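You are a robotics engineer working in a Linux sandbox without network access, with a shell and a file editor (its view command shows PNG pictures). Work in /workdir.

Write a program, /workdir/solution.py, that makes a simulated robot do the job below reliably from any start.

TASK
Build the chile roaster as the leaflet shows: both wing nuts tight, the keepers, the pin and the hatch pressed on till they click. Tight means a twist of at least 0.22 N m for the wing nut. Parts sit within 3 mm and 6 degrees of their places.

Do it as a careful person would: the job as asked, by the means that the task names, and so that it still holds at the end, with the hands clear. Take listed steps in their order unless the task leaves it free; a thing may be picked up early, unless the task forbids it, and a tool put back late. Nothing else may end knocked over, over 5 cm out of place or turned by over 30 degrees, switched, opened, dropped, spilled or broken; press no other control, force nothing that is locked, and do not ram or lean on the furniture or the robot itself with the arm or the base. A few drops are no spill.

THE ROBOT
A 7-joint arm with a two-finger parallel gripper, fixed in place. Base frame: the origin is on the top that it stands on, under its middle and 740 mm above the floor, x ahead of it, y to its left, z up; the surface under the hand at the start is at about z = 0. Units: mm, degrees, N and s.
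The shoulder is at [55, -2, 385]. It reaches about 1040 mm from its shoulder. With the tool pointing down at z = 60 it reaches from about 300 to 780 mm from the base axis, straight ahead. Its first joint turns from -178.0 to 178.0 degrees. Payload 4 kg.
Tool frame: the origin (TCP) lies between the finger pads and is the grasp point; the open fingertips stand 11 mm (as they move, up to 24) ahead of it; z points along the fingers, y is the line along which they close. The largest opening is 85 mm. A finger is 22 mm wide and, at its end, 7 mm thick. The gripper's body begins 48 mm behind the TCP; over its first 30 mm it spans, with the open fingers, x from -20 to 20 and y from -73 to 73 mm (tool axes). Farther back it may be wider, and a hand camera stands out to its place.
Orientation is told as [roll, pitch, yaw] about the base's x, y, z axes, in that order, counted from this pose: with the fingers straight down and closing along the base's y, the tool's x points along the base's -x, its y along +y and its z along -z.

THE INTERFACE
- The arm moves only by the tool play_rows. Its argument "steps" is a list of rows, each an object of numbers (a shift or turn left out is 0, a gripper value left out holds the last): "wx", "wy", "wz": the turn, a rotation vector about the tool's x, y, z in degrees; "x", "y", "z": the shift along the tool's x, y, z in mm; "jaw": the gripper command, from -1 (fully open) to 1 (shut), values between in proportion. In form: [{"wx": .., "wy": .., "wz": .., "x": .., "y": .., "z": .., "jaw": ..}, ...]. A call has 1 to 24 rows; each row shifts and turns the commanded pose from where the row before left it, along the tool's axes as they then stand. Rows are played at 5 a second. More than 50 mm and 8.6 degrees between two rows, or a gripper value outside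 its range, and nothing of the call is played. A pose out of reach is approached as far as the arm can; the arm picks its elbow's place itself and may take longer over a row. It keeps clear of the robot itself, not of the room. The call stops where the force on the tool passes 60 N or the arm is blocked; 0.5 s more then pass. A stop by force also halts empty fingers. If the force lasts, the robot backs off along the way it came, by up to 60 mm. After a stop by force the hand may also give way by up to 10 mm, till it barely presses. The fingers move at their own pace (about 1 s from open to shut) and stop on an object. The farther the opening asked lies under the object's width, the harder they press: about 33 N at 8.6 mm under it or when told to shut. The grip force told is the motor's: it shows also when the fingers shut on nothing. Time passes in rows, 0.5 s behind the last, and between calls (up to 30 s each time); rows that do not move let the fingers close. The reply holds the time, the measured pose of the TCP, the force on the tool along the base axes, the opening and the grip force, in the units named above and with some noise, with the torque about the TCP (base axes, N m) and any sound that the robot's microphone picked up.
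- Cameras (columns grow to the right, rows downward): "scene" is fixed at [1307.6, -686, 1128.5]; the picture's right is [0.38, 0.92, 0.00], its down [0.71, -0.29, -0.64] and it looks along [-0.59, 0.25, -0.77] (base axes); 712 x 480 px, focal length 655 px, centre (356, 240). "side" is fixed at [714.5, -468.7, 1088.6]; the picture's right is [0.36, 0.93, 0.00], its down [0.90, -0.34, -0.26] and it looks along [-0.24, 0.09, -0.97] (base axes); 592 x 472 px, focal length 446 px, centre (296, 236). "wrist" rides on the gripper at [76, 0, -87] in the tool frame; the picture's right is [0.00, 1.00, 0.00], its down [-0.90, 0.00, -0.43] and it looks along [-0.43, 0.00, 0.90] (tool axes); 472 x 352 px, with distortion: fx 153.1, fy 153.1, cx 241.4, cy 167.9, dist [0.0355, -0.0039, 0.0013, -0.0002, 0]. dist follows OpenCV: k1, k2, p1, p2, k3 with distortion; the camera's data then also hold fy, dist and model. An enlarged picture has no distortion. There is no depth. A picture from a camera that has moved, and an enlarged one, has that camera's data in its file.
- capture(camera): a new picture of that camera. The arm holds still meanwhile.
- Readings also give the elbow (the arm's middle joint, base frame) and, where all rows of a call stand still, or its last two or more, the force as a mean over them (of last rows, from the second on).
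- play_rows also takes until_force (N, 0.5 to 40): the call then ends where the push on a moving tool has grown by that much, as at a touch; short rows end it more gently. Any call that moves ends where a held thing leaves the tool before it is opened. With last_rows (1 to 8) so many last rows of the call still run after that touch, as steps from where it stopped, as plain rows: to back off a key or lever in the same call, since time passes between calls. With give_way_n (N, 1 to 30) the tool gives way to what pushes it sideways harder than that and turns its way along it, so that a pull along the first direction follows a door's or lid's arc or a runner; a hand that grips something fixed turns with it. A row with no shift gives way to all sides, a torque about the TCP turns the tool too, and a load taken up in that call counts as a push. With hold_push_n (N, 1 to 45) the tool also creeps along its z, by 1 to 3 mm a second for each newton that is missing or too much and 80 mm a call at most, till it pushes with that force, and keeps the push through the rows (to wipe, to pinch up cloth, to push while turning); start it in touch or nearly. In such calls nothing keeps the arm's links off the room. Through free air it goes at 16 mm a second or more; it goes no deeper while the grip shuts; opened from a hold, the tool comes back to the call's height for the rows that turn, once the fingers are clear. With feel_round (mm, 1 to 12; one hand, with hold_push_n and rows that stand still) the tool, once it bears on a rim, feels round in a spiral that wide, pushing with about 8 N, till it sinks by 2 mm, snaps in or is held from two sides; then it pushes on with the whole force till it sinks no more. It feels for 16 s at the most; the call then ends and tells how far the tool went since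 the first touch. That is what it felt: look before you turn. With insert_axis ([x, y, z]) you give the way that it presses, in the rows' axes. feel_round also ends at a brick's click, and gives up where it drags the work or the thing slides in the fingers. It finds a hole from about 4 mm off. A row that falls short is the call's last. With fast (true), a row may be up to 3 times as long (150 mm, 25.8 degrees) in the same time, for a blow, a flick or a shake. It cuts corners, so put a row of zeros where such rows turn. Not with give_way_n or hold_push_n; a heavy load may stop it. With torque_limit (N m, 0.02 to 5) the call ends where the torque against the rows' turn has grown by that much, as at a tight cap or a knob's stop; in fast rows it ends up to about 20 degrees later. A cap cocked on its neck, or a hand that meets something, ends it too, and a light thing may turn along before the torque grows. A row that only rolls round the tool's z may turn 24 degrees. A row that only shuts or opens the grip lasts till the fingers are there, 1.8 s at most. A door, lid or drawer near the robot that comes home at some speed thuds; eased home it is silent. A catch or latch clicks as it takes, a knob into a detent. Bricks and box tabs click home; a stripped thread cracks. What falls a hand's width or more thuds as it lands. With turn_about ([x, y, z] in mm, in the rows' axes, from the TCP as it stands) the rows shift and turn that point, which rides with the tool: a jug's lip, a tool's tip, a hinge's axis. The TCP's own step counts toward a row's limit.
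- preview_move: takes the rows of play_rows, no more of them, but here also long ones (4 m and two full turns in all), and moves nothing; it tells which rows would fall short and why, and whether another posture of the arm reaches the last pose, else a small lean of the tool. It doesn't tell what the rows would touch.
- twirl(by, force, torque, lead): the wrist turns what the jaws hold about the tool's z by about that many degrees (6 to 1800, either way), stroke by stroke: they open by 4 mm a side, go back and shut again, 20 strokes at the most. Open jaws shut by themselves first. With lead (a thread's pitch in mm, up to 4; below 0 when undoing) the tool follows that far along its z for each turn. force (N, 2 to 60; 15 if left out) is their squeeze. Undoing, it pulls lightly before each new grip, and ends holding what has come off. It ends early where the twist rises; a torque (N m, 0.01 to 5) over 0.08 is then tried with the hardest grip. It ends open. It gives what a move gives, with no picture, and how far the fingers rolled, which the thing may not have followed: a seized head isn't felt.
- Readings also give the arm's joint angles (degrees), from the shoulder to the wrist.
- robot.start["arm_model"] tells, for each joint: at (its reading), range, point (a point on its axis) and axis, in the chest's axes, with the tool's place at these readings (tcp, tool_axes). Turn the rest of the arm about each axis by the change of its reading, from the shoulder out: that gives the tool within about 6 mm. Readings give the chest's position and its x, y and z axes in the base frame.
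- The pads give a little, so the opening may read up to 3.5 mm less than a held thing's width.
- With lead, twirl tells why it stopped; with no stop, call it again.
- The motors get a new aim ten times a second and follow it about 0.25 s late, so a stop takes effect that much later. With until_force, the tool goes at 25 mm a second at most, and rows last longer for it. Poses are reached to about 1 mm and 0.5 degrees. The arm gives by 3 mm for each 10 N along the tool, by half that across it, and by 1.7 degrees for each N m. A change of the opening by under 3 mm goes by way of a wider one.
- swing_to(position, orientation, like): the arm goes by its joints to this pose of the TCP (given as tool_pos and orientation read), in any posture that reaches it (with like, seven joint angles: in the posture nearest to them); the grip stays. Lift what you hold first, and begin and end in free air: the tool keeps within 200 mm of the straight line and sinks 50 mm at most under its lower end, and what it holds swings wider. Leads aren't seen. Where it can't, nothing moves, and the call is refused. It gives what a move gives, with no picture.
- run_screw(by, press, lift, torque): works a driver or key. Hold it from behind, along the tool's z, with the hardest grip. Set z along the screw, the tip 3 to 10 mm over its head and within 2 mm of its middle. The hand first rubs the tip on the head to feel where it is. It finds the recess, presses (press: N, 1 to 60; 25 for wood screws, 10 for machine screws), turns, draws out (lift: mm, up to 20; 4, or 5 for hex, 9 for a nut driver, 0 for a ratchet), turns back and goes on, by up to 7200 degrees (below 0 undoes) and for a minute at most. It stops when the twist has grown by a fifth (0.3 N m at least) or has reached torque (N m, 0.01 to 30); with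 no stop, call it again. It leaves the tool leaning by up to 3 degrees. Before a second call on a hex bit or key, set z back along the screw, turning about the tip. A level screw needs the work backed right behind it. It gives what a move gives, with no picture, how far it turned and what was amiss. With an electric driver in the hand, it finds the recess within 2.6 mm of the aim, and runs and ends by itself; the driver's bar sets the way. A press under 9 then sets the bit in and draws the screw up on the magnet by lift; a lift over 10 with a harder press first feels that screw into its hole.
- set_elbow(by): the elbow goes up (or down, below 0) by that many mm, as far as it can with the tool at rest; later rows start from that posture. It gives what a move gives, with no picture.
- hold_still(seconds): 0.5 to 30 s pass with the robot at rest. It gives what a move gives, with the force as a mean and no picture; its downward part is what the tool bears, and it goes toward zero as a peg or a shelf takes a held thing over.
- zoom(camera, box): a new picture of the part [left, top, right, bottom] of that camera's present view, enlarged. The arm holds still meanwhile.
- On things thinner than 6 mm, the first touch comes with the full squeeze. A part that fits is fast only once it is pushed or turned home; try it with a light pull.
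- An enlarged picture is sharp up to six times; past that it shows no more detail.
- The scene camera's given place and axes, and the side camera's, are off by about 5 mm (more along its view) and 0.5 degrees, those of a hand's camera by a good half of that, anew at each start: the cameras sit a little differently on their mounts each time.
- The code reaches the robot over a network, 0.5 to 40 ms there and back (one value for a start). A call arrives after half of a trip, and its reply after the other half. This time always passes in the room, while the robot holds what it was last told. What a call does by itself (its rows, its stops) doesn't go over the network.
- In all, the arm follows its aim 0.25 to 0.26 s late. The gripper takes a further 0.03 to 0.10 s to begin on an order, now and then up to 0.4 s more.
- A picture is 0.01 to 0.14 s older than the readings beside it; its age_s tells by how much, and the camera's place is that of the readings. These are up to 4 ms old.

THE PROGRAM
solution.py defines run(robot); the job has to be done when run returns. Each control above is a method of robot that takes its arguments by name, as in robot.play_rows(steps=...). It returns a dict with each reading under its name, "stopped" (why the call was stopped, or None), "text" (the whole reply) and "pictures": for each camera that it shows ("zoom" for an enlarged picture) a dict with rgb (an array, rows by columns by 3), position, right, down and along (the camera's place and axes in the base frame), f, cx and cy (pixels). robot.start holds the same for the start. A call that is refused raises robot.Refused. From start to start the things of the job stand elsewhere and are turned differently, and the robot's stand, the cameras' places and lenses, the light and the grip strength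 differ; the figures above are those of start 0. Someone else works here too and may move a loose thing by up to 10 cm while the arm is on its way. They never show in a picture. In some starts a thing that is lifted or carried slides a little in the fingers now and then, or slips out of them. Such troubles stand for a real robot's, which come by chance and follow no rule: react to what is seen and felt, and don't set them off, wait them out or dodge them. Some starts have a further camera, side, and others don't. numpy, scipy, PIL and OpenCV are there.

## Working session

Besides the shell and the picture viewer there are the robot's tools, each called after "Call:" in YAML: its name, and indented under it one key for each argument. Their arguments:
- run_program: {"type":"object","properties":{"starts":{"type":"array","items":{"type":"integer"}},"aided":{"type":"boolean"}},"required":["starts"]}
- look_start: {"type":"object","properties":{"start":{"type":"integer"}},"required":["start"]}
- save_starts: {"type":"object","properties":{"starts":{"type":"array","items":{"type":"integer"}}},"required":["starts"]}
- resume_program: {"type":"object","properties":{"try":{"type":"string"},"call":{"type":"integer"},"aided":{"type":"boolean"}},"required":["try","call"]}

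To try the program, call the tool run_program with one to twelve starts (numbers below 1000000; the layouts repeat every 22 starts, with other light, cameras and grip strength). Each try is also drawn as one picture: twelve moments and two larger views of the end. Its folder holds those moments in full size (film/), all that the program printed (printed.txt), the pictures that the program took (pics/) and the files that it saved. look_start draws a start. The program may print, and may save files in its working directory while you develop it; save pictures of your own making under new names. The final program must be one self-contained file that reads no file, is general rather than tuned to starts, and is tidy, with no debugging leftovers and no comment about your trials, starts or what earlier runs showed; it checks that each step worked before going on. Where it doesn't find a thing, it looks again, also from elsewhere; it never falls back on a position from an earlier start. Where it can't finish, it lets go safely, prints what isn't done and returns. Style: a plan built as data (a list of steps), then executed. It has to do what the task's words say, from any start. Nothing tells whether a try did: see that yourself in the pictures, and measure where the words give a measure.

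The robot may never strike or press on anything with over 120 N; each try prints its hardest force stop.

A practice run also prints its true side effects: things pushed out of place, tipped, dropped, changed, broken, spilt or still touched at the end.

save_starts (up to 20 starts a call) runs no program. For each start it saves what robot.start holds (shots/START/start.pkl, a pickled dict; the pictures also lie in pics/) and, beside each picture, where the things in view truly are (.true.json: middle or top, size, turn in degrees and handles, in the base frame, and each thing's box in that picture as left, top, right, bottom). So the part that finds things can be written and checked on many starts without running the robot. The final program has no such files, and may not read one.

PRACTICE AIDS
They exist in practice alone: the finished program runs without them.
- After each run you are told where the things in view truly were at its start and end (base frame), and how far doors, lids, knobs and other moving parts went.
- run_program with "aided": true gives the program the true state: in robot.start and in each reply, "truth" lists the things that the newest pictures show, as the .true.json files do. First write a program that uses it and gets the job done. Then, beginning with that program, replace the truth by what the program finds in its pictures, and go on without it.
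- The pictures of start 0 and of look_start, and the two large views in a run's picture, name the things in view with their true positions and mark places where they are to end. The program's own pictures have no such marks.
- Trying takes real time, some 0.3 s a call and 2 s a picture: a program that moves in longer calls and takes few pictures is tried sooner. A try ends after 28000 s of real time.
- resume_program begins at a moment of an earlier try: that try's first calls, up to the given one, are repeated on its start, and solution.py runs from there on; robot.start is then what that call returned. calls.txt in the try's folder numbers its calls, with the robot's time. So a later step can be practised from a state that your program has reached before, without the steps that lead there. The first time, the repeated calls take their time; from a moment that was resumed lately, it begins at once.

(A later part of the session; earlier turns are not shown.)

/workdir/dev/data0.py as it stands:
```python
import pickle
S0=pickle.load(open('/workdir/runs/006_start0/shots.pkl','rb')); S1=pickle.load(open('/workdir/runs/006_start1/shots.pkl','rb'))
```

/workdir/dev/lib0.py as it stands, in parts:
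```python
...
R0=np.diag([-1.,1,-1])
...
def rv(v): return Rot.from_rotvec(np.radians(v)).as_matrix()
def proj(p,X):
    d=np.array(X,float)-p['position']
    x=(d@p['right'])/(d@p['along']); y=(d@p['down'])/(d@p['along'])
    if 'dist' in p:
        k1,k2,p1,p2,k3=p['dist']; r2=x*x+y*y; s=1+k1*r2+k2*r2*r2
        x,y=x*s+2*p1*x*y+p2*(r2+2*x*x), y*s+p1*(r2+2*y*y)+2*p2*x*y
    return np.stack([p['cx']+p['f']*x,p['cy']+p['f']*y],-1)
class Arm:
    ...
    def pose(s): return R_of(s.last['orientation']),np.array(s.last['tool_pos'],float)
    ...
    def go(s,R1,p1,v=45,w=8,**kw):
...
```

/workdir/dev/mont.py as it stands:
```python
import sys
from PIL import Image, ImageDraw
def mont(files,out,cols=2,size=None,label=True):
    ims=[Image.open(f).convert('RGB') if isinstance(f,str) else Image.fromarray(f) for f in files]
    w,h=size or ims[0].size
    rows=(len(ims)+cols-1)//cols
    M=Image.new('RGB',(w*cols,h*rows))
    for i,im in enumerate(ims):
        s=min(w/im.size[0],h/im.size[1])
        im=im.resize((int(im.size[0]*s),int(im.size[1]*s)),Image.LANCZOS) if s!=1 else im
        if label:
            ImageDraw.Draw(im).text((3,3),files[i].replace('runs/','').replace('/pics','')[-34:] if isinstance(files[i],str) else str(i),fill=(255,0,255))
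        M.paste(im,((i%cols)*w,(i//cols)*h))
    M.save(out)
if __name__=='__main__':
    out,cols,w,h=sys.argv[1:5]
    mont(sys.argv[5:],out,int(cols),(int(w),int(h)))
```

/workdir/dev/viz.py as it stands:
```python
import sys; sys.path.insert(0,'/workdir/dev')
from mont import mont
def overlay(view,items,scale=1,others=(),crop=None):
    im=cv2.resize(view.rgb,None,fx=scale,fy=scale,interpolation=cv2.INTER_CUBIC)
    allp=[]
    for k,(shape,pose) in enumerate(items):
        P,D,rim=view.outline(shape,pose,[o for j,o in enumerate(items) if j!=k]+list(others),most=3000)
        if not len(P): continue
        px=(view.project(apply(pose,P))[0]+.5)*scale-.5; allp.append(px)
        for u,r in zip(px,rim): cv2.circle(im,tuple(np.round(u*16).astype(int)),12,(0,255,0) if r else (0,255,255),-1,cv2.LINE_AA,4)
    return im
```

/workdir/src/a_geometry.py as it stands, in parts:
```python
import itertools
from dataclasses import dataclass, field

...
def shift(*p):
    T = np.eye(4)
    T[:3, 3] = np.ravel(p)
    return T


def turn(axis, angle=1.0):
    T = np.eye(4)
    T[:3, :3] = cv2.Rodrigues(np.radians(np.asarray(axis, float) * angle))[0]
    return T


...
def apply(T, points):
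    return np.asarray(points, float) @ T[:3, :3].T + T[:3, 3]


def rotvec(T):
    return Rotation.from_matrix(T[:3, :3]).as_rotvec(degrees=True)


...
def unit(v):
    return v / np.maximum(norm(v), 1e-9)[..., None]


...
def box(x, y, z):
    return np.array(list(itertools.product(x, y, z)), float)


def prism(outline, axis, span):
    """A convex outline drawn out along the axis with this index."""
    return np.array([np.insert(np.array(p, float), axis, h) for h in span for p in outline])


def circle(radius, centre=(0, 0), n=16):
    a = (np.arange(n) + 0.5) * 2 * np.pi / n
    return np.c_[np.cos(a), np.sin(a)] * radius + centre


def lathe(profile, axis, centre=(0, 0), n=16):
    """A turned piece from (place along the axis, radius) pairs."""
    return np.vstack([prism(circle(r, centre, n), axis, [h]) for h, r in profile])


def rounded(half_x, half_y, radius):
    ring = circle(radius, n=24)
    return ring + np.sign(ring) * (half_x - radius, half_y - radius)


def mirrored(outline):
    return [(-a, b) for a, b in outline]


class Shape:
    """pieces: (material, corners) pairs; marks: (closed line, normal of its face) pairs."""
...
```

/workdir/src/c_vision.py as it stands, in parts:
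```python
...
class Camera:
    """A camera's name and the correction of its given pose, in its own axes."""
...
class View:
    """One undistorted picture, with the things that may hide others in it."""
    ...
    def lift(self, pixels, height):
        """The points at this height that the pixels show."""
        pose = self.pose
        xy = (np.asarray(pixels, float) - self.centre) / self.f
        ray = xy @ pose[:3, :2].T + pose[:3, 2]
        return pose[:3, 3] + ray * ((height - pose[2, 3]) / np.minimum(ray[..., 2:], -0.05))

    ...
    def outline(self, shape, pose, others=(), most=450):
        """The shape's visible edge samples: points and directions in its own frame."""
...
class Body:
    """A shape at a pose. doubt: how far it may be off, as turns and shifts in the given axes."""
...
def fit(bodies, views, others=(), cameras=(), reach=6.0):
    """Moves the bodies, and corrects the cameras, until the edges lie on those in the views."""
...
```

View /tmp/a.png

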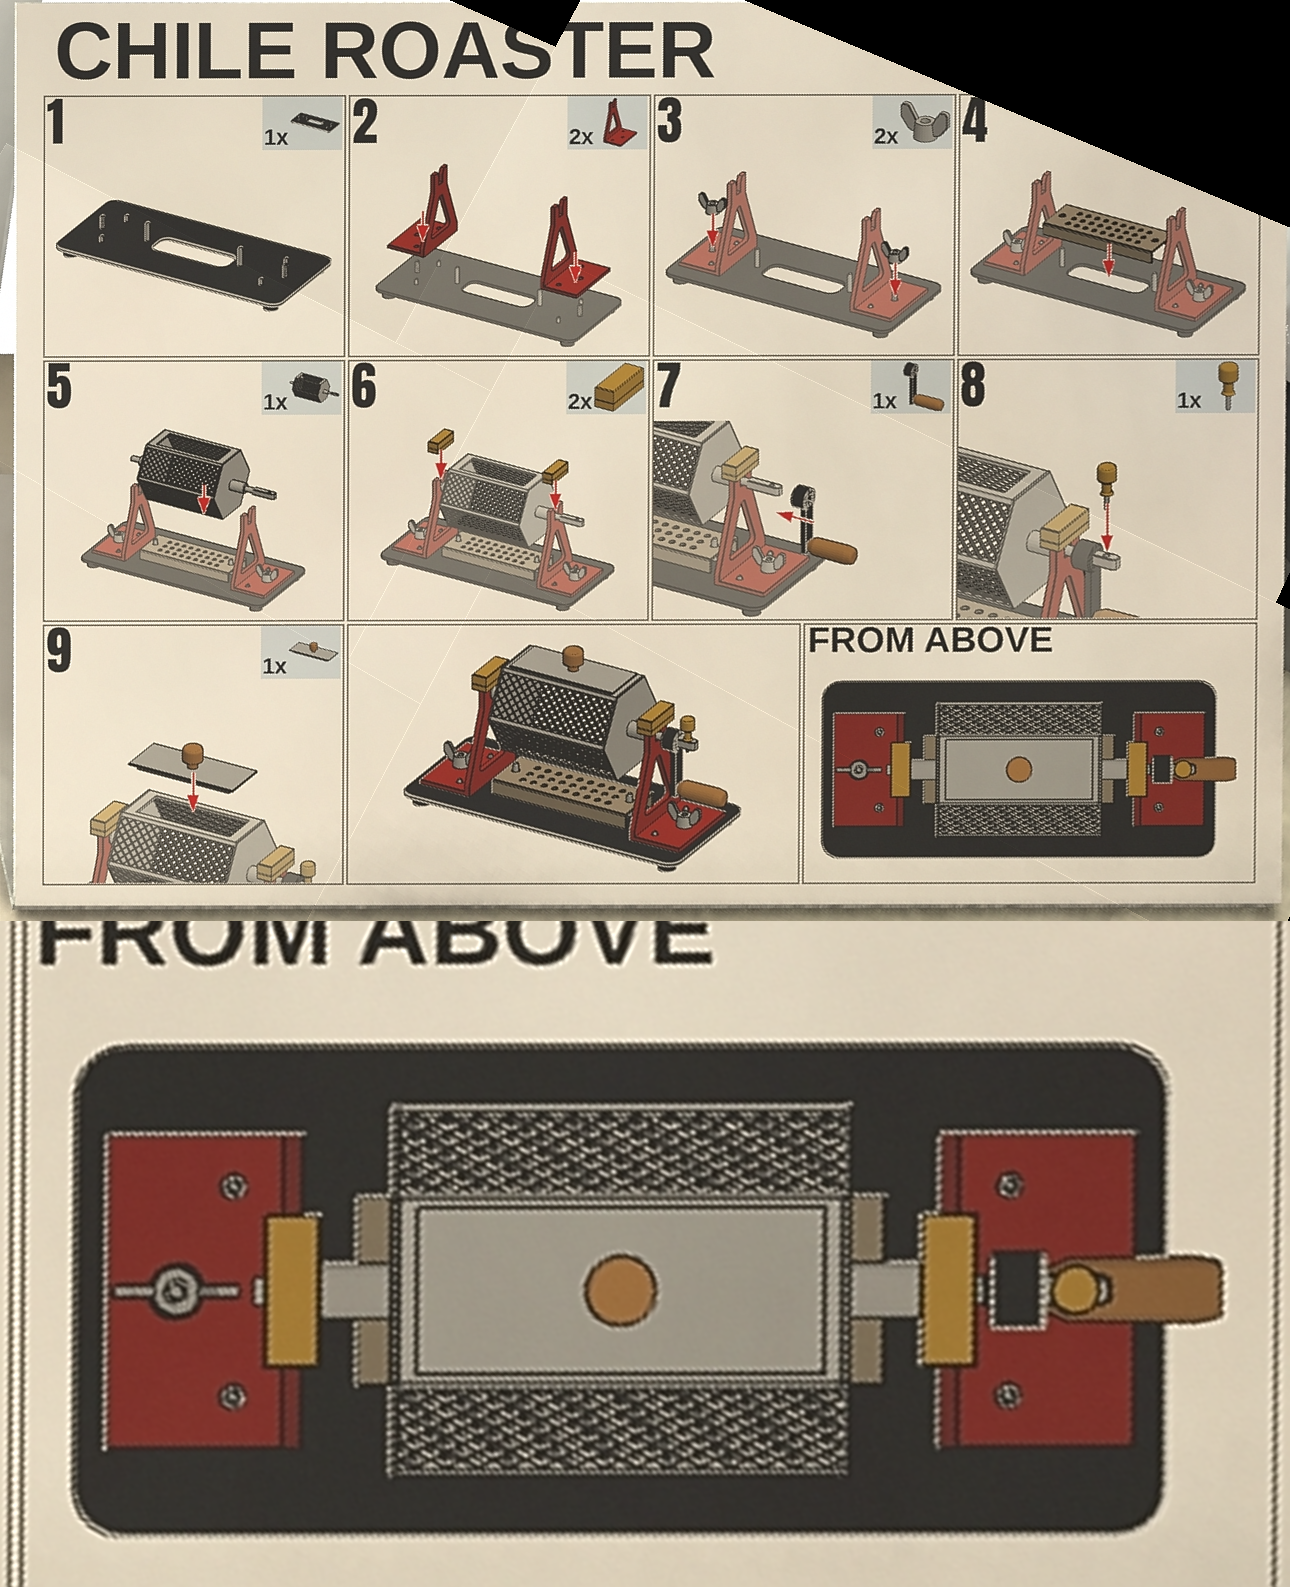

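```bash
cd /workdir
cat > solution.py <<'EOF'
import sys,time; sys.path.insert(0,'/workdir/dev')
from lib0 import *
np.set_printoptions(precision=1,suppress=True,linewidth=160)
def run(robot):
    a=Arm(robot); shots=[]
    def P(tag):
        r=a.last; print(tag,r['time'],r['tool_pos'],r['orientation'],r.get('mean force',r['ft_force']),r['width'],np.round(r['joint angles']).astype(int).tolist(),r['stopped'] or '')
    def play(tag,rows,**kw): a.last=robot.play_rows(steps=rows,**kw); P(tag)
    def z(cam,c,half,name):
        sc=robot.start['pictures'][cam]; H,W=sc['rgb'].shape[:2]; hw,hh=half,half*H/W; u=np.clip(proj(sc,c),[hw,hh],[W-hw,H-hh])
        pic=robot.zoom(camera=cam,box=[int(u[0]-hw),int(u[1]-hh),int(u[0]+hw),int(u[1]+hh)])['pictures']['zoom']; R,p=a.pose(); pic.update(name=name,k=cam,R=R,p=p,width=a.last['width']); shots.append(pic)
    if robot.start['tool_pos'][1]>0:   # start 10: free table near (560,240)
        a.go(rv([0,0,90])@R0,[560,220,200]); P('go')
        for i in range(2): play('zero',[dict(x=0)])
        for i in range(3): play('+0.5',[dict(x=.5)])
        for i in range(3): play('-0.5',[dict(x=-.5)])
        for i in range(3):
            play('+x',[dict(x=40)]); play('-x',[dict(x=-40)])
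        play('z0',[dict(z=0),dict(z=0)])
        play('fast',[dict(wz=16,x=5)]*6,fast=True); play('z0',[dict(z=0)])
        play('shut',[dict(jaw=1)])
        a.go(rv([0,0,180])@R0,[560,220,40]); P('low')
        play('touch',[dict(z=2)]*12,until_force=3); print(a.last['text'])
        play('z0',[dict(z=0)]*2); play('z1',[dict(z=1)]); play('z0',[dict(z=0)]*2); play('z2',[dict(z=2)]); play('z0',[dict(z=0)]*2);play('z0',[dict(z=0)]*2); play('z-1',[dict(z=-1)])
        play('push',[dict(z=0)]*6,hold_push_n=15); play('z0',[dict(z=0)]*2); play('up',[dict(z=-10)]);play('up',[dict(z=-50)]*4)
        for lean,r in((20,700),(45,850),(60,930),(45,850),(0,650)):
            az=10; u=rv([0,0,az]); print(a.go(u@rv([0,-lean,0])@rv([0,0,180])@R0,u@[r,0,120]+[60,0,0])); P(f'lean{lean}')
        for lean,side,r in((0,40,600),(40,40,750),(0,0,500),(0,0,300),(0,30,290),(0,-30,290),(-25,0,210),(-25,20,210),(0,0,450)):
            az=50; u=rv([0,0,az]); print(a.go(u@rv([side,-lean,0])@rv([0,0,150])@R0,u@[r,0,190]+[60,0,0])); P(f'lean{lean},{side},{r}')
    else:
        for cam in('scene','side'): z(cam,[0,0,60],130,'stand'); z(cam,[460,-285,0],90,'base')
        for yaw,tilt in((160,40),(70,40),(250,40)):
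            R=rv([0.38*-tilt*-1*0,0,0])@rv(np.array([-0.38,-0.92,0])*tilt)@rv([0,0,yaw])@R0
            R=rv(np.array([0.38,0.92,0])*-tilt*-1)@rv([0,0,yaw])@R0 if False else R
            R=rv(np.array([0.38,0.92,0])*-25)@rv([0,0,yaw])@R0
            if yaw==250: a.go(rv([0,0,160])@R0,[600,-350,230])
            a.go(R,[600,-350,230]); 
            for jaw in((-1,0,1) if yaw==160 else (-1,1) if yaw==70 else (0,)):
                a.last=robot.play_rows(steps=[dict(jaw=jaw)]); P('g')
                R,p=a.pose()
                for cam in('scene','side'): z(cam,p-R[:,2]*70,90,'grip')
                if yaw==160:
                    pic=robot.zoom(camera='wrist',box=[81,110,401,350])['pictures']['zoom']; pic.update(name='grip',k='wrist',R=R,p=p,width=a.last['width']); shots.append(pic)
        pickle.dump(shots,open('shots.pkl','wb'))
EOF
```

```text
(no output)
```

Call:
run_program:
  starts: [0,10]

```text
start 0: the program ran to its end; ended at 23 s after 29 calls; force stops 0; side effects: none; picture: runs/007_start0/film.png
truly, at the start (base frame, mm): roaster base middle [460.0, -285.0, 19.0], turned 0.0 degrees; roaster upright middle [697.0, -395.0, 56.0], turned 167.0 degrees; roaster upright middle [304.0, -410.0, 56.0], turned 93.0 degrees; flame spreader middle [198.0, -271.0, 8.0], turned 1.0 degrees; mesh drum middle [770.0, -159.0, 46.0], turned 13.0 degrees; crank middle [593.0, -447.0, 35.0], turned -37.0 degrees; wing nut middle [445.0, -89.0, 11.0], turned 143.0 degrees; axle keeper middle [897.0, -348.0, 9.0], turned -70.0 degrees; wing nut middle [219.0, -348.0, 11.0], turned -169.0 degrees; axle keeper middle [120.0, -374.0, 9.0], turned -82.0 degrees; drum hatch middle [284.0, -131.0, 15.0], turned -4.0 degrees; linch pin middle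 [721.0, -237.0, 19.0], turned -150.0 degrees
truly, at the end (base frame, mm): roaster base middle [460.0, -285.0, 19.0], turned 0.0 degrees; roaster upright middle [697.0, -395.0, 56.0], turned 167.0 degrees; roaster upright middle [304.0, -410.0, 56.0], turned 93.0 degrees; flame spreader middle [198.0, -271.0, 8.0], turned 1.0 degrees; mesh drum middle [770.0, -159.0, 46.0], turned 13.0 degrees; crank middle [593.0, -447.0, 35.0], turned -37.0 degrees; wing nut middle [445.0, -89.0, 11.0], turned 143.0 degrees; axle keeper middle [897.0, -348.0, 9.0], turned -70.0 degrees; wing nut middle [219.0, -348.0, 11.0], turned -169.0 degrees; axle keeper middle [120.0, -374.0, 9.0], turned -82.0 degrees; drum hatch middle [284.0, -131.0, 15.0], turned -4.0 degrees; linch pin middle [721.0, -237.0, 19.0], turned -150.0 degrees; crank holder middle [805.0, -340.0, 46.0], turned 0.0 degrees; chile roaster leaflet middle [504.0, 69.0, 133.0], turned 2.0 degrees
g 5.7 [599.6, -350.2, 231.9] [0.8, 25.1, 160.0] [0.14, -0.16, 0.09] 85.0 [-56, 45, -36, 88, 38, 32, -14] 
g 7.1 [599.6, -350.5, 231.6] [1.3, 25.1, 160.3] [0.25, 0.09, 0.0] 43.0 [-56, 45, -35, 88, 38, 32, -14] 
g 8.6 [599.6, -350.5, 231.6] [1.3, 25.1, 160.3] [0.13, -0.16, -0.02] 0.1 [-56, 45, -35, 88, 38, 32, -14] 
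g 13.6 [600.7, -349.7, 228.6] [-24.8, 0.9, 69.7] [-0.02, 0.04, 0.0] 85.1 [-45, 41, -15, 88, 10, 27, -82] 
g 15.4 [600.7, -349.7, 228.5] [-24.8, 0.9, 69.7] [0.26, 0.06, 0.05] 0.0 [-45, 41, -15, 88, 10, 27, -82] 
g 22.8 [600.7, -351.0, 230.8] [25.3, -1.2, -110.0] [0.05, 0.07, 0.12] 42.8 [-64, 51, -51, 88, 57, 40, 63]

start 10: the program ran to its end; ended at 64 s after 46 calls; force stops 0; side effects: none; picture: runs/007_start10/film.png
truly, at the start (base frame, mm): roaster base middle [405.0, 349.0, 19.0], turned -177.0 degrees; roaster upright middle [157.0, 501.0, 56.0], turned -57.0 degrees; roaster upright middle [706.0, 450.0, 56.0], turned 114.0 degrees; flame spreader middle [703.0, 336.0, 8.0], turned -171.0 degrees; mesh drum middle [67.0, 279.0, 46.0], turned 176.0 degrees; crank middle [-72.0, 394.0, 35.0], turned -110.0 degrees; wing nut middle [193.0, 420.0, 11.0], turned -160.0 degrees; axle keeper middle [293.0, 470.0, 9.0], turned -66.0 degrees; wing nut middle [384.0, 235.0, 11.0], turned -140.0 degrees; axle keeper middle [436.0, 187.0, 9.0], turned 73.0 degrees; drum hatch middle [718.0, 214.0, 15.0], turned 146.0 degrees; linch pin middle [101.0, 417.0, 19.0], turned 175.0 degrees; crank holder middle [45.0, 440.0, 46.0], turned 180.0 degrees
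truly, at the end (base frame, mm): roaster base middle [405.0, 349.0, 19.0], turned -177.0 degrees; roaster upright middle [157.0, 501.0, 56.0], turned -57.0 degrees; roaster upright middle [706.0, 450.0, 56.0], turned 114.0 degrees; flame spreader middle [703.0, 336.0, 8.0], turned -171.0 degrees; mesh drum middle [67.0, 279.0, 46.0], turned 176.0 degrees; crank middle [-72.0, 394.0, 35.0], turned -110.0 degrees; wing nut middle [193.0, 420.0, 11.0], turned -160.0 degrees; axle keeper middle [293.0, 470.0, 9.0], turned -66.0 degrees; wing nut middle [384.0, 235.0, 11.0], turned -140.0 degrees; axle keeper middle [436.0, 187.0, 9.0], turned 73.0 degrees; drum hatch middle [718.0, 214.0, 15.0], turned 146.0 degrees; linch pin middle [101.0, 417.0, 19.0], turned 175.0 degrees; chile roaster leaflet middle [361.0, 53.0, 133.0], turned 179.0 degrees; crank holder middle [45.0, 440.0, 46.0], turned 180.0 degrees
0.1, 0.0, 180.0] [-0.2, 0.0, -0.8] 0.0 [17, 61, -12, 84, 18, 36, -37] 
up 38.4 [561.5, 221.1, 227.2] [0.0, 0.1, 180.0] [-0.1, -0.2, -0.5] 0.0 [15, 43, -16, 79, 12, 59, -33] 
(array([ 0.6, -2.7,  0.4]), array([-0.1,  0.2,  0.1]))
lean20 40.4 [750.0, 118.9, 120.4] [0.1, 19.8, -169.9] [0.4, 0.2, -0.2] 0.0 [2, 58, -15, 72, 23, 32, -15] 
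(array([-0.3,  2.4,  1. ]), array([-0.2,  0.2, -0. ]))
lean45 41.7 [896.8, 150.0, 121.0] [0.2, 44.8, -169.9] [0.0, -0.4, 0.3] 0.0 [9, 68, -4, 62, 24, 6, -22] 
(array([-2.3, -1.1, -0.7]), array([0.2, 0. , 0. ]))
lean60 42.8 [973.6, 160.4, 119.3] [-0.5, 60.0, -170.4] [-0.2, -1.6, 0.6] 0.0 [12, 78, 7, 50, 19, -9, -25] 
(array([-0.2,  1.2, -0.5]), array([ 0. , -0.4, -0.1]))
lean45 43.9 [896.9, 148.8, 119.5] [0.1, 45.4, -170.0] [0.1, -0.3, 0.2] 0.0 [9, 68, -3, 62, 24, 4, -22] 
(array([ 0.4, -1. ,  0.2]), array([ 0.3, -0. ,  0.2]))
lean0 45.9 [700.5, 111.9, 120.2] [-0.3, 0.1, -169.8] [-0.4, 0.2, -0.5] 0.0 [2, 64, -20, 55, 19, 63, -10] 
(array([ 0.3,  1. , -2.3]), array([-0.2, -0.2, -0. ]))
lean0,40,600 49.2 [446.0, 460.6, 187.7] [-35.7, -18.7, -154.0] [-0.1, 0.1, 0.8] 0.0 [16, 67, -41, 60, -2, 69, -17] 
(array([ 1.7, -1. ,  1.8]), array([-0.3,  0.2,  0.1]))
lean40,40,750 50.8 [543.8, 573.5, 191.8] [-55.4, 12.2, -166.4] [0.9, -0.1, -0.6] 0.0 [9, 75, -55, 70, -4, 25, 4] 
(array([-1.9,  2.5, -3.1]), array([ 0.2,  0.2, -0.2]))
lean0,0,500 53.8 [379.5, 385.5, 186.9] [-0.2, -0.1, -160.2] [0.6, -0.4, 0.2] 0.0 [43, 40, -11, 92, 9, 48, -38] 
(array([-0.1,  0.6, -0.2]), array([ 0.3,  0. , -0.2]))
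lean0,0,300 55.3 [252.7, 230.4, 189.8] [-0.3, 0.1, -160.2] [-0.2, -0.3, 0.4] 0.0 [40, 22, -12, 131, 9, 28, -39] 
(array([ 0.8, -1.2,  0.2]), array([-0.5, -0.3,  0.3]))
lean0,30,290 56.7 [247.2, 221.0, 190.2] [-26.0, -14.4, -156.4] [0.4, -1.0, 0.1] 0.0 [-5, 36, -37, 127, -11, 35, 2] 
(array([-0.1, -0.3,  0.1]), array([ 0.4,  0.2, -0.3]))
lean0,-30,290 59.1 [246.3, 221.9, 190.1] [26.1, 14.5, -157.0] [-0.2, 0.2, -0.2] 0.0 [84, 30, 8, 128, 35, 42, -87] 
(array([1.1, 0.3, 0.8]), array([-0.2, -0.1,  0.5]))
lean-25,0,210 60.6 [196.1, 161.2, 190.8] [13.4, -21.4, -162.1] [-0.2, 0.2, -0.6] 0.0 [42, 30, -10, 125, 6, 52, -36] 
(array([ 0.1,  0.2, -0.4]), array([ 0.2,  0.1, -0.1]))
lean-25,20,210 61.8 [195.1, 161.1, 189.6] [-5.6, -31.6, -158.5] [-0.7, 0.4, -0.5] 0.0 [21, 34, -16, 123, -6, 53, -12] 
(array([ 0.5, -0.9, -0.2]), array([ 0. ,  0.2, -0.2]))
lean0,0,450 64.3 [349.8, 343.8, 189.8] [-0.1, -0.2, -160.2] [-0.1, 0.3, -0.1] 0.0 [45, 35, -7, 103, 6, 43, -35]
```

```bash
cd /workdir; head -n 48 runs/007_start10/printed.txt | cut -c1-200
```

```text
go 3.7 [514.1, 245.7, 220.5] [-0.1, 0.0, 78.2] [-0.5, 0.5, 0.7] 85.1 [-3, 89, -114, 86, 91, 114, 175] 
zero 4.5 [513.4, 246.1, 220.0] [-0.2, 0.1, 78.3] [0.17, 0.59, 0.13] 85.1 [-3, 89, -114, 86, 91, 114, 175] 
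zero 5.2 [513.4, 246.1, 220.0] [-0.2, 0.1, 78.3] [0.19, -0.37, 0.25] 85.1 [-3, 89, -114, 86, 91, 114, 175] 
+0.5 6.0 [512.6, 245.5, 220.1] [-0.1, 0.0, 78.4] [0.2, -1.1, -0.2] 85.1 [-3, 89, -113, 86, 90, 113, 175] 
+0.5 6.7 [512.9, 244.1, 219.8] [-0.2, 0.1, 78.3] [0.1, -0.5, 0.0] 85.1 [-4, 88, -112, 86, 90, 112, 175] 
+0.5 7.5 [512.9, 244.2, 220.0] [-0.1, 0.1, 78.3] [-0.5, -0.3, -0.4] 85.1 [-4, 88, -112, 86, 90, 112, 175] 
-0.5 8.2 [512.8, 244.2, 219.9] [-0.1, 0.1, 78.3] [0.3, -0.1, 1.5] 85.1 [-4, 88, -112, 86, 90, 112, 175] 
-0.5 8.9 [513.3, 245.0, 220.0] [-0.1, 0.0, 78.3] [0.3, -0.6, -0.4] 85.1 [-4, 89, -113, 86, 90, 113, 175] 
-0.5 9.7 [513.3, 244.8, 219.9] [-0.1, 0.1, 78.3] [-0.3, -0.6, -0.2] 85.1 [-4, 89, -113, 86, 90, 113, 175] 
+x 10.7 [505.2, 210.9, 219.5] [-0.2, 0.1, 78.5] [-0.3, -0.3, -0.1] 85.1 [-9, 86, -109, 91, 86, 109, 175] stopped in row 1: the arm was blocked (forearm on something outside); the commanded pose is now
-x 11.4 [513.8, 248.0, 219.1] [-0.1, 0.2, 78.3] [0.0, 0.8, -0.3] 85.1 [-4, 86, -109, 86, 87, 109, 176] 
+x 12.5 [505.2, 213.5, 219.1] [-0.4, 0.2, 78.5] [0.0, 0.0, -0.5] 85.1 [-10, 84, -107, 91, 84, 107, 175] stopped in row 1: the arm was blocked (forearm on something outside); the commanded pose is now 
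-x 13.2 [514.6, 248.5, 217.8] [-0.2, 0.3, 78.2] [-0.7, -1.1, -0.1] 85.1 [-4, 86, -109, 86, 88, 109, 175] 
+x 14.1 [506.8, 212.4, 218.2] [-0.4, 0.1, 78.4] [0.7, 0.5, 0.6] 85.1 [-10, 85, -108, 91, 85, 108, 175] 
-x 14.9 [514.1, 250.2, 219.2] [-0.2, 0.3, 78.2] [-0.3, 0.0, -0.6] 85.1 [-4, 86, -109, 86, 88, 110, 175] 
z0 15.8 [514.0, 250.2, 219.1] [-0.3, 0.2, 78.3] [0.4, -0.2, 0.02] 85.1 [-4, 86, -109, 86, 88, 110, 175] 
fast 17.8 [493.4, 234.8, 218.8] [-0.4, -0.3, -18.1] [0.4, 0.3, 0.9] 85.1 [-3, 51, -58, 91, 47, 66, 96] 
z0 18.5 [493.1, 234.8, 218.7] [-0.3, -0.3, -17.8] [0.13, 0.16, 0.1] 85.1 [-4, 51, -58, 91, 47, 66, 96] 
shut 20.3 [493.6, 235.4, 218.6] [-0.3, -0.3, -17.8] [-0.05, -0.07, -0.16] 0.0 [-3, 51, -58, 91, 47, 66, 96] 
low 25.0 [560.2, 220.0, 40.9] [0.1, 0.0, 179.9] [0.8, 0.6, 0.2] 0.0 [17, 60, -12, 84, 18, 38, -37] 
touch 27.6 [559.8, 219.2, 23.8] [0.1, 0.0, 180.0] [-0.9, -0.8, 1.1] 0.0 [17, 62, -12, 84, 18, 36, -37] stopped in row 10: the force on the tool changed by as much as was asked; the commanded pose now 
time: 27.6
tool_pos: [559.8, 219.2, 23.8]
orientation: [0.1, 0.0, 180.0]
ft_force: [-0.9, -0.8, 1.1]
wrist_torque: [-0.03, 0.0, 0.02]
width: 0.0
finger_force: 33.9
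joint angles: [17.0, 61.5, -11.7, 84.2, 17.7, 36.2, -37.1]
elbow: [413.0, 102.6, 586.2]
joints allow a turn about the tool's z of: [190.0, -240.0]
chest position: [0.0, -0.1, 384.7]
chest axes: [[1.0, 0.0, 0.0], [0.0, 1.0, 0.0], [0.0, 0.0, 1.0]]
stops so far: 2
stopped in row 10: the force on the tool changed by as much as was asked; the commanded pose now lies on the row's line, as far along as the tool got
z0 28.6 [559.8, 219.3, 23.8] [0.1, 0.0, 180.0] [0.12, 0.11, 0.15] 0.0 [17, 62, -12, 84, 18, 36, -37] 
z1 29.3 [560.4, 219.9, 23.8] [0.1, 0.0, 180.0] [-0.7, -1.1, 2.8] 0.0 [17, 62, -12, 84, 18, 36, -37] 
z0 30.2 [560.4, 219.9, 23.8] [0.1, 0.0, 180.0] [-0.53, -0.92, 2.64] 0.0 [17, 62, -12, 84, 18, 36, -37] 
z2 31.0 [560.4, 219.9, 23.8] [0.1, 0.0, 180.0] [-3.0, -1.0, 6.1] 0.0 [17, 62, -12, 84, 18, 36, -37] 
z0 31.9 [560.4, 219.9, 23.8] [0.1, 0.0, 180.0] [-1.98, -1.42, 6.02] 0.0 [17, 62, -12, 84, 18, 36, -37] 
z0 32.9 [560.4, 219.9, 23.8] [0.1, 0.0, 180.0] [-1.88, -1.23, 6.29] 0.0 [17, 62, -12, 84, 18, 36, -37] 
z-1 33.6 [560.4, 219.9, 23.8] [0.1, 0.0, 180.0] [-0.8, -1.2, 3.8] 0.0 [17, 62, -12, 84, 18, 36, -37] 
push 35.4 [560.5, 219.9, 23.7] [0.1, 0.0, 180.0] [-4.67, -2.39, 13.87] 0.0 [17, 62, -12, 84, 18, 36, -37] 
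z0 36.3 [560.5, 219.9, 23.7] [0.1, 0.0, 180.0] [-4.69, -2.45, 14.07] 0.0 [17, 62, -12, 84, 18, 36, -37] 
up 37.0 [560.0, 219.4, 26.4] [0.1, 0.0, 180.0] [-0.2, 0.0, -0.8] 0.0 [17, 61, -12, 84, 18, 36, -37] 
up 38.4 [561.5, 221.1, 227.2] [0.0, 0.1, 180.0] [-0.1, -0.2, -0.5] 0.0 [15, 43, -16, 79, 12, 59, -33] 
(array([ 0.6, -2.7,  0.4]), array([-0.1,  0.2,  0.1]))
lean20 40.4 [750.0, 118.9, 120.4] [0.1, 19.8, -169.9] [0.4, 0.2, -0.2] 0.0 [2, 58, -15, 72, 23, 32, -15] 
```

```bash
cd /workdir
cat > src/b_models.py <<'EOF'


# ----------------------------------------------------------------------------
# The parts of the kit, what stands near them, and the robot's own outline.
# ----------------------------------------------------------------------------

PLATE_TOP = 14.0     # upper face of the base
STUD_X = 126.0       # studs, from the middle of the base
STUD_TOP = 31.5
FOOT_TOP = 19.0      # upper face of an upright's foot on the base
FORK_X = 93.0
FORK_TOP = 126.0
AXLE_Z = 110.0
HUB_X = 105.0        # inner face of the crank's hub on the axle
HOLE_X = 129.2       # the pin's hole in the axle
AXLE_END = 139.0


def flat(outline, height):
    return prism(outline, 2, [height]), Z


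def make_base():
    pieces = [("dark", prism(rounded(155, 70, 15), 2, (10.2, PLATE_TOP)))]
    for s in (-1, 1):
        pieces.append(("steel", lathe([(14, 2.9), (30.5, 2.9), (STUD_TOP, 2.1)], 2, (s * STUD_X, 0), 12)))
        pieces.append(("steel", lathe([(14, 2.9), (35.8, 2.9), (38.2, 2.1)], 2, (s * 64, 0), 12)))
        for t in (-1, 1):
            pieces.append(("steel", lathe([(14, 2.4), (19, 2.4), (22.3, 1.6)], 2, (s * 110, t * 30), 12)))
    return Shape(pieces, [flat(rounded(52.1, 18.1, 12.6), PLATE_TOP)], 4)


def make_upright():
    """Origin: under the stud's hole. The foot points along x."""
    plate = (-35.9, -30.1)
    leg = [(45, 4.8), (16.9, 87.3), (0, 87.3), (0, 82.8), (32.9, 4.8)]
    prong = [(16.9, 87.3), (16.9, 112), (8.3, 112), (4.7, 104), (4.7, 87.3)]
    pieces = [box((-35.9, 20), (-45, 45), (0, 4.8)), box(plate, (-35, 35), (4.8, 17.5)), box(plate, (-16.9, 16.9), (74, 92))]
    pieces += [prism(outline, 0, plate) for outline in (leg, mirrored(leg), prong, mirrored(prong))]
    holes = [flat(circle(r, centre), 4.8) for r, centre in ((3.6, (0, 0)), (3, (-16, 30)), (3, (-16, -30)))]
    return Shape([("red", piece) for piece in pieces], holes)


def make_nut():
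    wing = [(6.6, 3), (11.7, 4.1), (17.8, 12), (17.9, 20.5), (16.8, 22), (12, 22), (6.1, 12.3)]
    pieces = [lathe([(0, 7.6), (12.2, 6.4)], 2, n=20)] + [prism(w, 1, (-1.6, 1.6)) for w in (wing, mirrored(wing))]
    bore = [flat(circle(3.4), 12.2), (prism(circle(3.4), 2, [0]), -Z)]
    return Shape([("steel", piece) for piece in pieces], bore, 1.2)


def make_spreader():
    pieces = [box((-74.9, 74.9), (-26.9, 26.9), (13.9, 16))]
    pieces += [box((-74.9, 74.9), (s * 26.9, s * 24.8), (0, 13.9)) for s in (-1, 1)]
    holes = [circle(3.9, (s * 64, 0), 8) for s in (-1, 1)]
    holes += [circle(3, (12 * i, 14 * j), 8) for i in range(-4, 5) for j in (-1, 0, 1)]
    marks = [flat(hole, 16) for hole in holes] + [(prism(hole, 2, [13.9]), -Z) for hole in holes]
    return Shape([("tan", piece) for piece in pieces], marks, 3)


def make_drum():
    """Origin: the middle of the cage. The square end of the axle points along x."""
    hexagon = [(52.7 * np.cos(a), 52.7 * np.sin(a)) for a in np.radians(np.arange(0, 360, 60))]
    square = np.vstack([box((103, 135), (-4.1, 4.1), (-4.1, 4.1)), box([AXLE_END], (-3, 3), (-3, 3))])
    pieces = [("mesh", prism(hexagon, 0, (-65, 65))), ("steel", square)]
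    for s in (-1, 1):
        pieces.append(("steel", lathe([(s * 65, 7.9), (s * 88.7, 7.9)], 0)))
        pieces.append(("steel", lathe([(s * 88.7, 3.9), (s * 103.5, 3.9)], 0)))
    opening = [(-52.4, -19.1), (52.4, -19.1), (52.4, 19.1), (-52.4, 19.1)]
    return Shape(pieces, [flat(opening, 45.7), flat(circle(2.2, (HOLE_X, 0), 12), 4.1)], 3)


def make_crank():
    """Origin: the hub's inner face. The handle points along x and the arm hangs along -z."""
    bore = [(-5, -5), (5, -5), (5, 5), (-5, 5)]
    handle = [(14.8, 5.8), (22.2, 9.2), (59.2, 9.2), (64, 8.3), (65.5, 6.3)]
    return Shape([("dark", lathe([(0, 10.1), (1, 11.1), (14, 11.1), (15, 10.1)], 0, n=20)),
                  ("dark", box((9.9, 14.8), (-6.8, 6.8), (-56.7, -8))),
                  ("wood", lathe(handle, 0, (0, -50), 20))],
                 [(prism(bore, 0, [0]), -X), (prism(bore, 0, [15]), X)], 2)


def make_pin():
    """Origin: the tip. The head is up."""
    return Shape([("steel", lathe([(0, 1.1), (1.5, 1.7), (14, 1.7)], 2, n=12)),
                  ("gold", lathe([(14, 4.8), (15, 4.8), (17, 3.4)], 2)),
                  ("gold", lathe([(17, 3.4), (22.5, 3.4)], 2)),
                  ("gold", lathe([(22.5, 3.4), (26.2, 6.9), (35.7, 6.9), (37.2, 6)], 2, n=20))], step=1.2)


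def make_hatch():
    return Shape([("steel", box((-57.9, 57.9), (-23.7, 23.7), (6.8, 8.3))),
                  ("steel", box((-51, 51), (-18, 18), (0, 6.8))),
                  ("dark", lathe([(8.3, 4.9), (14, 4.9)], 2)),
                  ("wood", lathe([(14, 7), (16.2, 10), (28.2, 10), (30.1, 8.5)], 2, n=20))])


def make_holder():
    pieces = [box((-35, 35), (-45, 45), (0, 11)), box((-34.7, -21.2), (8.2, 31.8), (11, 92)),
              lathe([(-21.2, 4.2), (13.8, 4.2)], 0, (20, 80)), box((6.2, 23.8), (-38.9, -21.2), (11, 28)),
              box((22.5, 34.9), (8.4, 31.6), (11, 19.3))]
    return Shape([("wood", piece) for piece in pieces], [flat(circle(2.2, (15, -30), 12), 28)])


def make_leaflet():
    """Origin: the middle of the lower edge. The printed side faces -y."""
    lean = shift(0, 0, 2) @ turn(X, 60)
    panels = [(-200 + 101 * i, 8 + 87.5 * j) for i in range(4) for j in (1, 2)] + [(-200, 8)]
    frames = [[(x, y), (x + 101, y), (x + 101, y + 87.5), (x, y + 87.5)] for x, y in panels]
    frames.append([(-99, 8), (204, 8), (204, 95.5), (-99, 95.5)])
    marks = [(apply(lean, prism(np.array(frame) - (2, 0), 2, [0])), lean[:3, 2]) for frame in frames]
    return Shape([("paper", apply(lean, box((-210, 210), (0, 300), (-3, 0))))], marks, 8)


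def tip_reach(width):
    """How far the fingertips stand ahead of the TCP at this opening."""
    return -33.3 + np.sqrt(57.4 ** 2 - (width / 2 - 5.7) ** 2)


def make_hand(width):
    """The gripper and the wrist in the tool frame, at this opening."""
    y, z = width / 2, tip_reach(width)
    swing = np.arctan2(36.8, 44.0) - np.arctan2(y - 5.7, z + 33.3)
    knuckle = (30.6 + 31.7 * np.cos(swing - 0.12), -83.5 + 31.7 * np.sin(swing - 0.12))

    def link(a, b, radius, half):
        return np.vstack([circle(radius, a, 8), circle(radius, b, 8)]), half

    finger = [([(y, z), (y + 7, z), (y + 8, z - 37.5), (y, z - 37.5)], 11),
              ([(y + 7, z - 7), (y + 14, z - 30), (y + 14, z - 50), (y + 2, z - 50), (y + 2, z - 37.5)], 7.5),
              link((y + 7.5, z - 44.5), (y + 25.5, z - 51), 6, 13.5),
              link((13.2, -77.5), (y + 7.5, z - 44.5), 6, 19.5),
              link(knuckle, (y + 25.5, z - 51), 6, 13.5),
              link((30.6, -83.5), knuckle, 6, 10)]
    pieces = [prism(side, 0, (-half, half)) for outline, half in finger for side in (outline, mirrored(outline))]
    pieces += [np.vstack([box((-20, 20), (-37, 37), [-78]), box((-20, 20), (-20, 20), [-63]),
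                          lathe([(-100, 38), (-140, 38)], 2, n=12)]),
               lathe([(-140, 39), (-310, 44)], 2, n=12),
               box((62, 96), (-14, 14), (-114, -80)),
               box((30, 74), (-46, 46), (-190, -140)),
               box((-58, -36), (-16, 16), (-145, -102))]
    return Shape([("dark", piece) for piece in pieces], step=4)


SHAPES = {
    "base": make_base(), "upright": make_upright(), "nut": make_nut(), "spreader": make_spreader(),
    "drum": make_drum(), "keeper": Shape([("gold", box((-7.6, 7.6), (-21.7, 21.7), (0, 17)))], step=1.5),
    "crank": make_crank(), "pin": make_pin(), "hatch": make_hatch(), "holder": make_holder(),
    "leaflet": make_leaflet(),
}
EOF
cat > dev/grip.py <<'EOF'
import sys,pickle
for f in('src/a_geometry.py','src/b_models.py','src/c_vision.py','dev/viz.py'): exec(open('/workdir/'+f).read())
np.set_printoptions(precision=2,suppress=True,linewidth=150)
S=pickle.load(open('/workdir/runs/007_start0/shots.pkl','rb'))
from data0 import S0
_,cal=pickle.load(open('/tmp/ims.pkl','rb'))
cams={k:Camera(k,(.6,.6,.6,6,6,10)) for k in('scene','side')}; cams['wrist']=Camera('wrist',(1,)*6,cal[0][0])
for k in('scene','side'):
    bodies=[Body(SHAPES[n],T,(.01,)*6) for n,T in cal[0][1]]
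    for r in (16,5): fit(bodies,[View(s,cams[k]) for s in S0+S[:4] if s['k']==k and s['name']!='stand'],cameras=[cams[k]],reach=r)
    print(k,rotvec(cams[k].fix),cams[k].fix[:3,3],[round(b.support,2) for b in bodies])
ims=[]
for s in S:
    if s['name']=='grip':
        T=shift(s['p']); T[:3,:3]=s['R']; v=View(s,cams[s['k']])
        ims.append(overlay(v,[(make_hand(s['width']),T)]))
print([(i,s['k']) for i,s in enumerate(S[4:])])
mont([ims[i] for i in(0,6,9,11,13,5)],'/tmp/a.png',2,(712,480))
mont([S[0]['rgb'],S[2]['rgb']],'/tmp/b.png',2,(712,480))
pickle.dump({k:c.fix for k,c in cams.items()},open('/tmp/cams0.pkl','wb'))
EOF
cd dev; export OMP_NUM_THREADS=1 OPENBLAS_NUM_THREADS=1; time python3 grip.py
```

```text
scene [-0.45  0.53  0.28] [ 0.3  -2.49  5.68] [0.98, 0.94, 0.89, 0.96, 0.95, 0.94, 0.91]
side [ 0.15 -0.09 -0.28] [-0.31  2.88 -8.27] [0.93, 0.96, 0.92, 0.98, 1.0, 0.99, 0.99]
[(0, 'scene'), (1, 'side'), (2, 'wrist'), (3, 'scene'), (4, 'side'), (5, 'wrist'), (6, 'scene'), (7, 'side'), (8, 'wrist'), (9, 'scene'), (10, 'side'), (11, 'scene'), (12, 'side'), (13, 'scene'), (14, 'side')]
real	0m18.797s
user	0m15.900s
sys	0m2.084s
```

View /tmp/a.png

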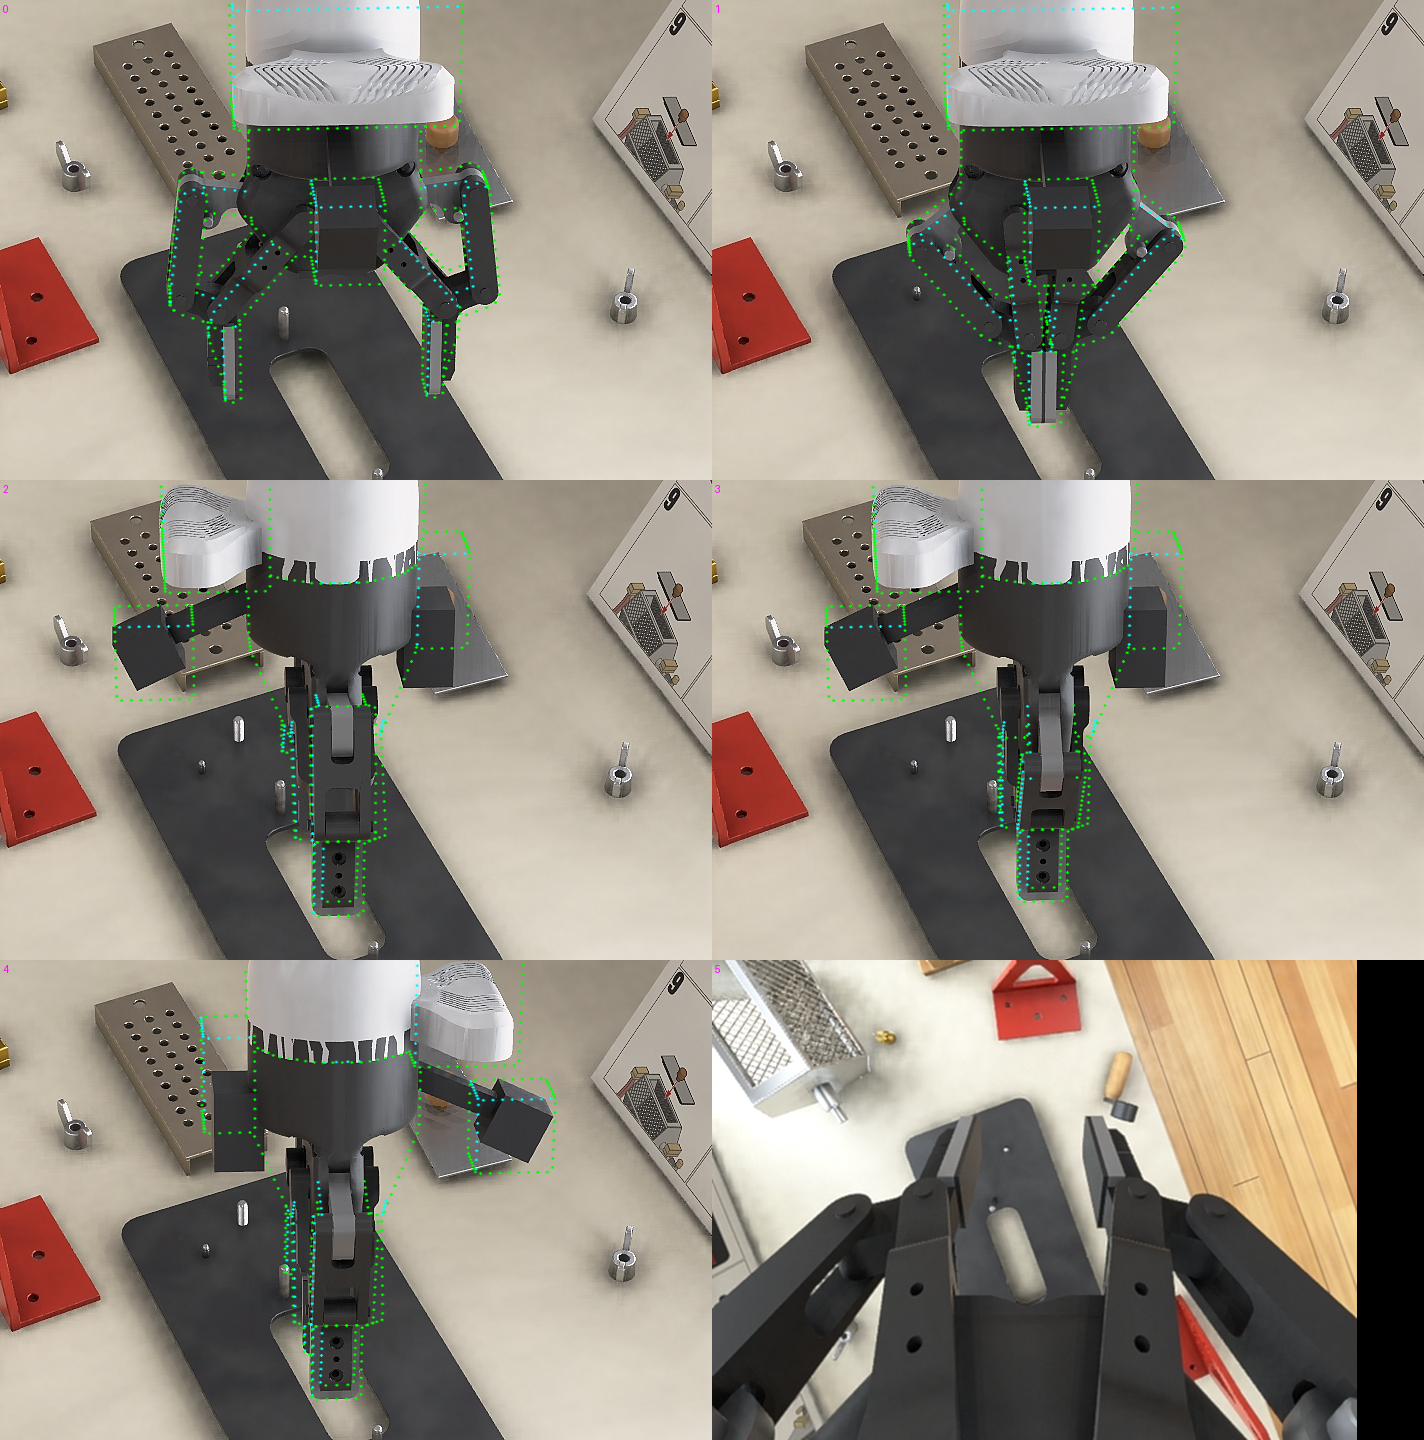

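View /tmp/b.png

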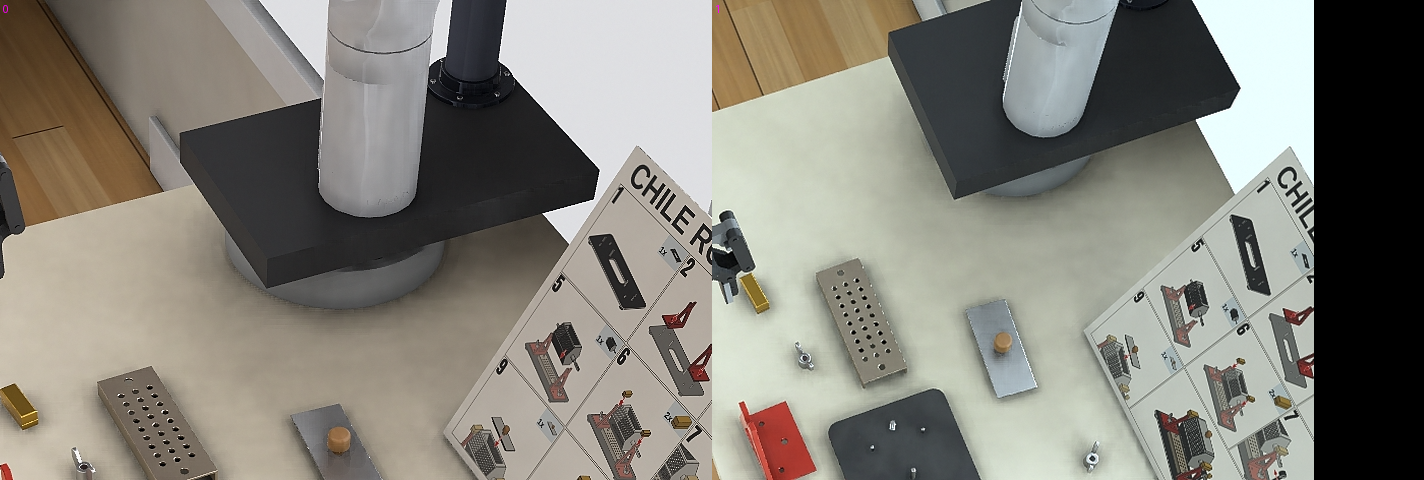

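```bash
cd /workdir/dev; python3 - <<'EOF'
import pickle
for f in('src/a_geometry.py','src/c_vision.py'): exec(open('/workdir/'+f).read())
S=pickle.load(open('/workdir/runs/007_start0/shots.pkl','rb')); fx=pickle.load(open('/tmp/cams0.pkl','rb'))
a,b=[View(S[i],Camera(k,(),fx[k])) for i,k in((0,'scene'),(2,'side'))]
def tri(*obs):
    A=0;B=0
    for v,u in obs:
        c=v.pose[:3,3]; d=unit(v.lift(u,0)-c); P=np.eye(3)-np.outer(d,d); A=A+P; B=B+P@c
    return np.linalg.solve(A,B).round()
print(tri((a,(182,132)),(b,(176,32))),tri((a,(267,260)),(b,(241,175))),tri((a,(268,287)),(b,(243,198))),tri((a,(598,168)),(b,(526,72))),a.lift((340,308),0),a.lift((228,262),0),a.lift((472,82),110))
EOF
cd /workdir; python3 - <<'EOF'
import re
s=open('src/b_models.py').read()
a=s.index('def make_hand'); b=s.index('SHAPES = {')
s=s[:a]+'''@functools.lru_cache(64)
def make_hand(width, whole=True):
    """The gripper in the tool frame at this opening; whole adds the wrist and the cameras."""
    y, z = width / 2, tip_reach(width)
    swing = np.arctan2(36.8, 44.0) - np.arctan2(y - 5.7, z + 33.3) - 0.12
    knuckle = (30.6 + 31.7 * np.cos(swing), -83.5 + 31.7 * np.sin(swing))
    inner, outer = (y + 7.5, z - 44.5), (y + 25.5, z - 51)

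    def link(a, b, half):
        return np.vstack([circle(6.3, a, 8), circle(6.3, b, 8)]), half

    finger = [([(y, z), (y + 7, z), (y + 7, z - 37.5), (y, z - 37.5)], 11),
              ([(y + 7, z - 4), (y + 12, z - 7), (y + 14.5, z - 39), (y + 7, z - 39)], 7.5),
              link(inner, outer, 13.5), link((13.2, -77.5), inner, 19.5),
              link(knuckle, outer, 13.5), link((30.6, -83.5), knuckle, 10)]
    pieces = [prism(side, 0, (-half, half)) for outline, half in finger for side in (outline, mirrored(outline))]
    pieces.append(prism([(20, -63), (44, -86), (38, -104), *mirrored([(20, -63), (44, -86), (38, -104)])], 0, (-20, 20)))
    if whole:
        pieces += [lathe([(-100, 38), (-140, 39), (-310, 44)], 2, n=12), box((62, 96), (-14, 14), (-114, -81)),
                   box((30, 74), (-46, 46), (-190, -140)), box((-53, -30), (-15, 15), (-124, -83))]
    return Shape([("dark", piece) for piece in pieces], step=4)


'''+s[b:]
s=s.replace('''    "leaflet": make_leaflet(),
''','''    "leaflet": make_leaflet(),
    "stand": Shape([("dark", box((-120, 125), (-135, 135), (68, 102))), ("steel", lathe([(0, 105), (68, 105)], 2))], step=8),
''')
open('src/b_models.py','w').write(s)
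s=open('src/a_geometry.py').read()
s=s.replace('import itertools\n','import functools\nimport itertools\n')
open('src/a_geometry.py','w').write(s)
EOF
```

```text
[ -86. -128.  104.] [ 109. -124.   90.] [ 129. -130.   76.] [ 93. 240.  81.] [ 99.16111049 -40.77308173   0.        ] [  -7.22826639 -112.87461994    0.        ] [-44.78945463 166.51642642 110.        ]
```

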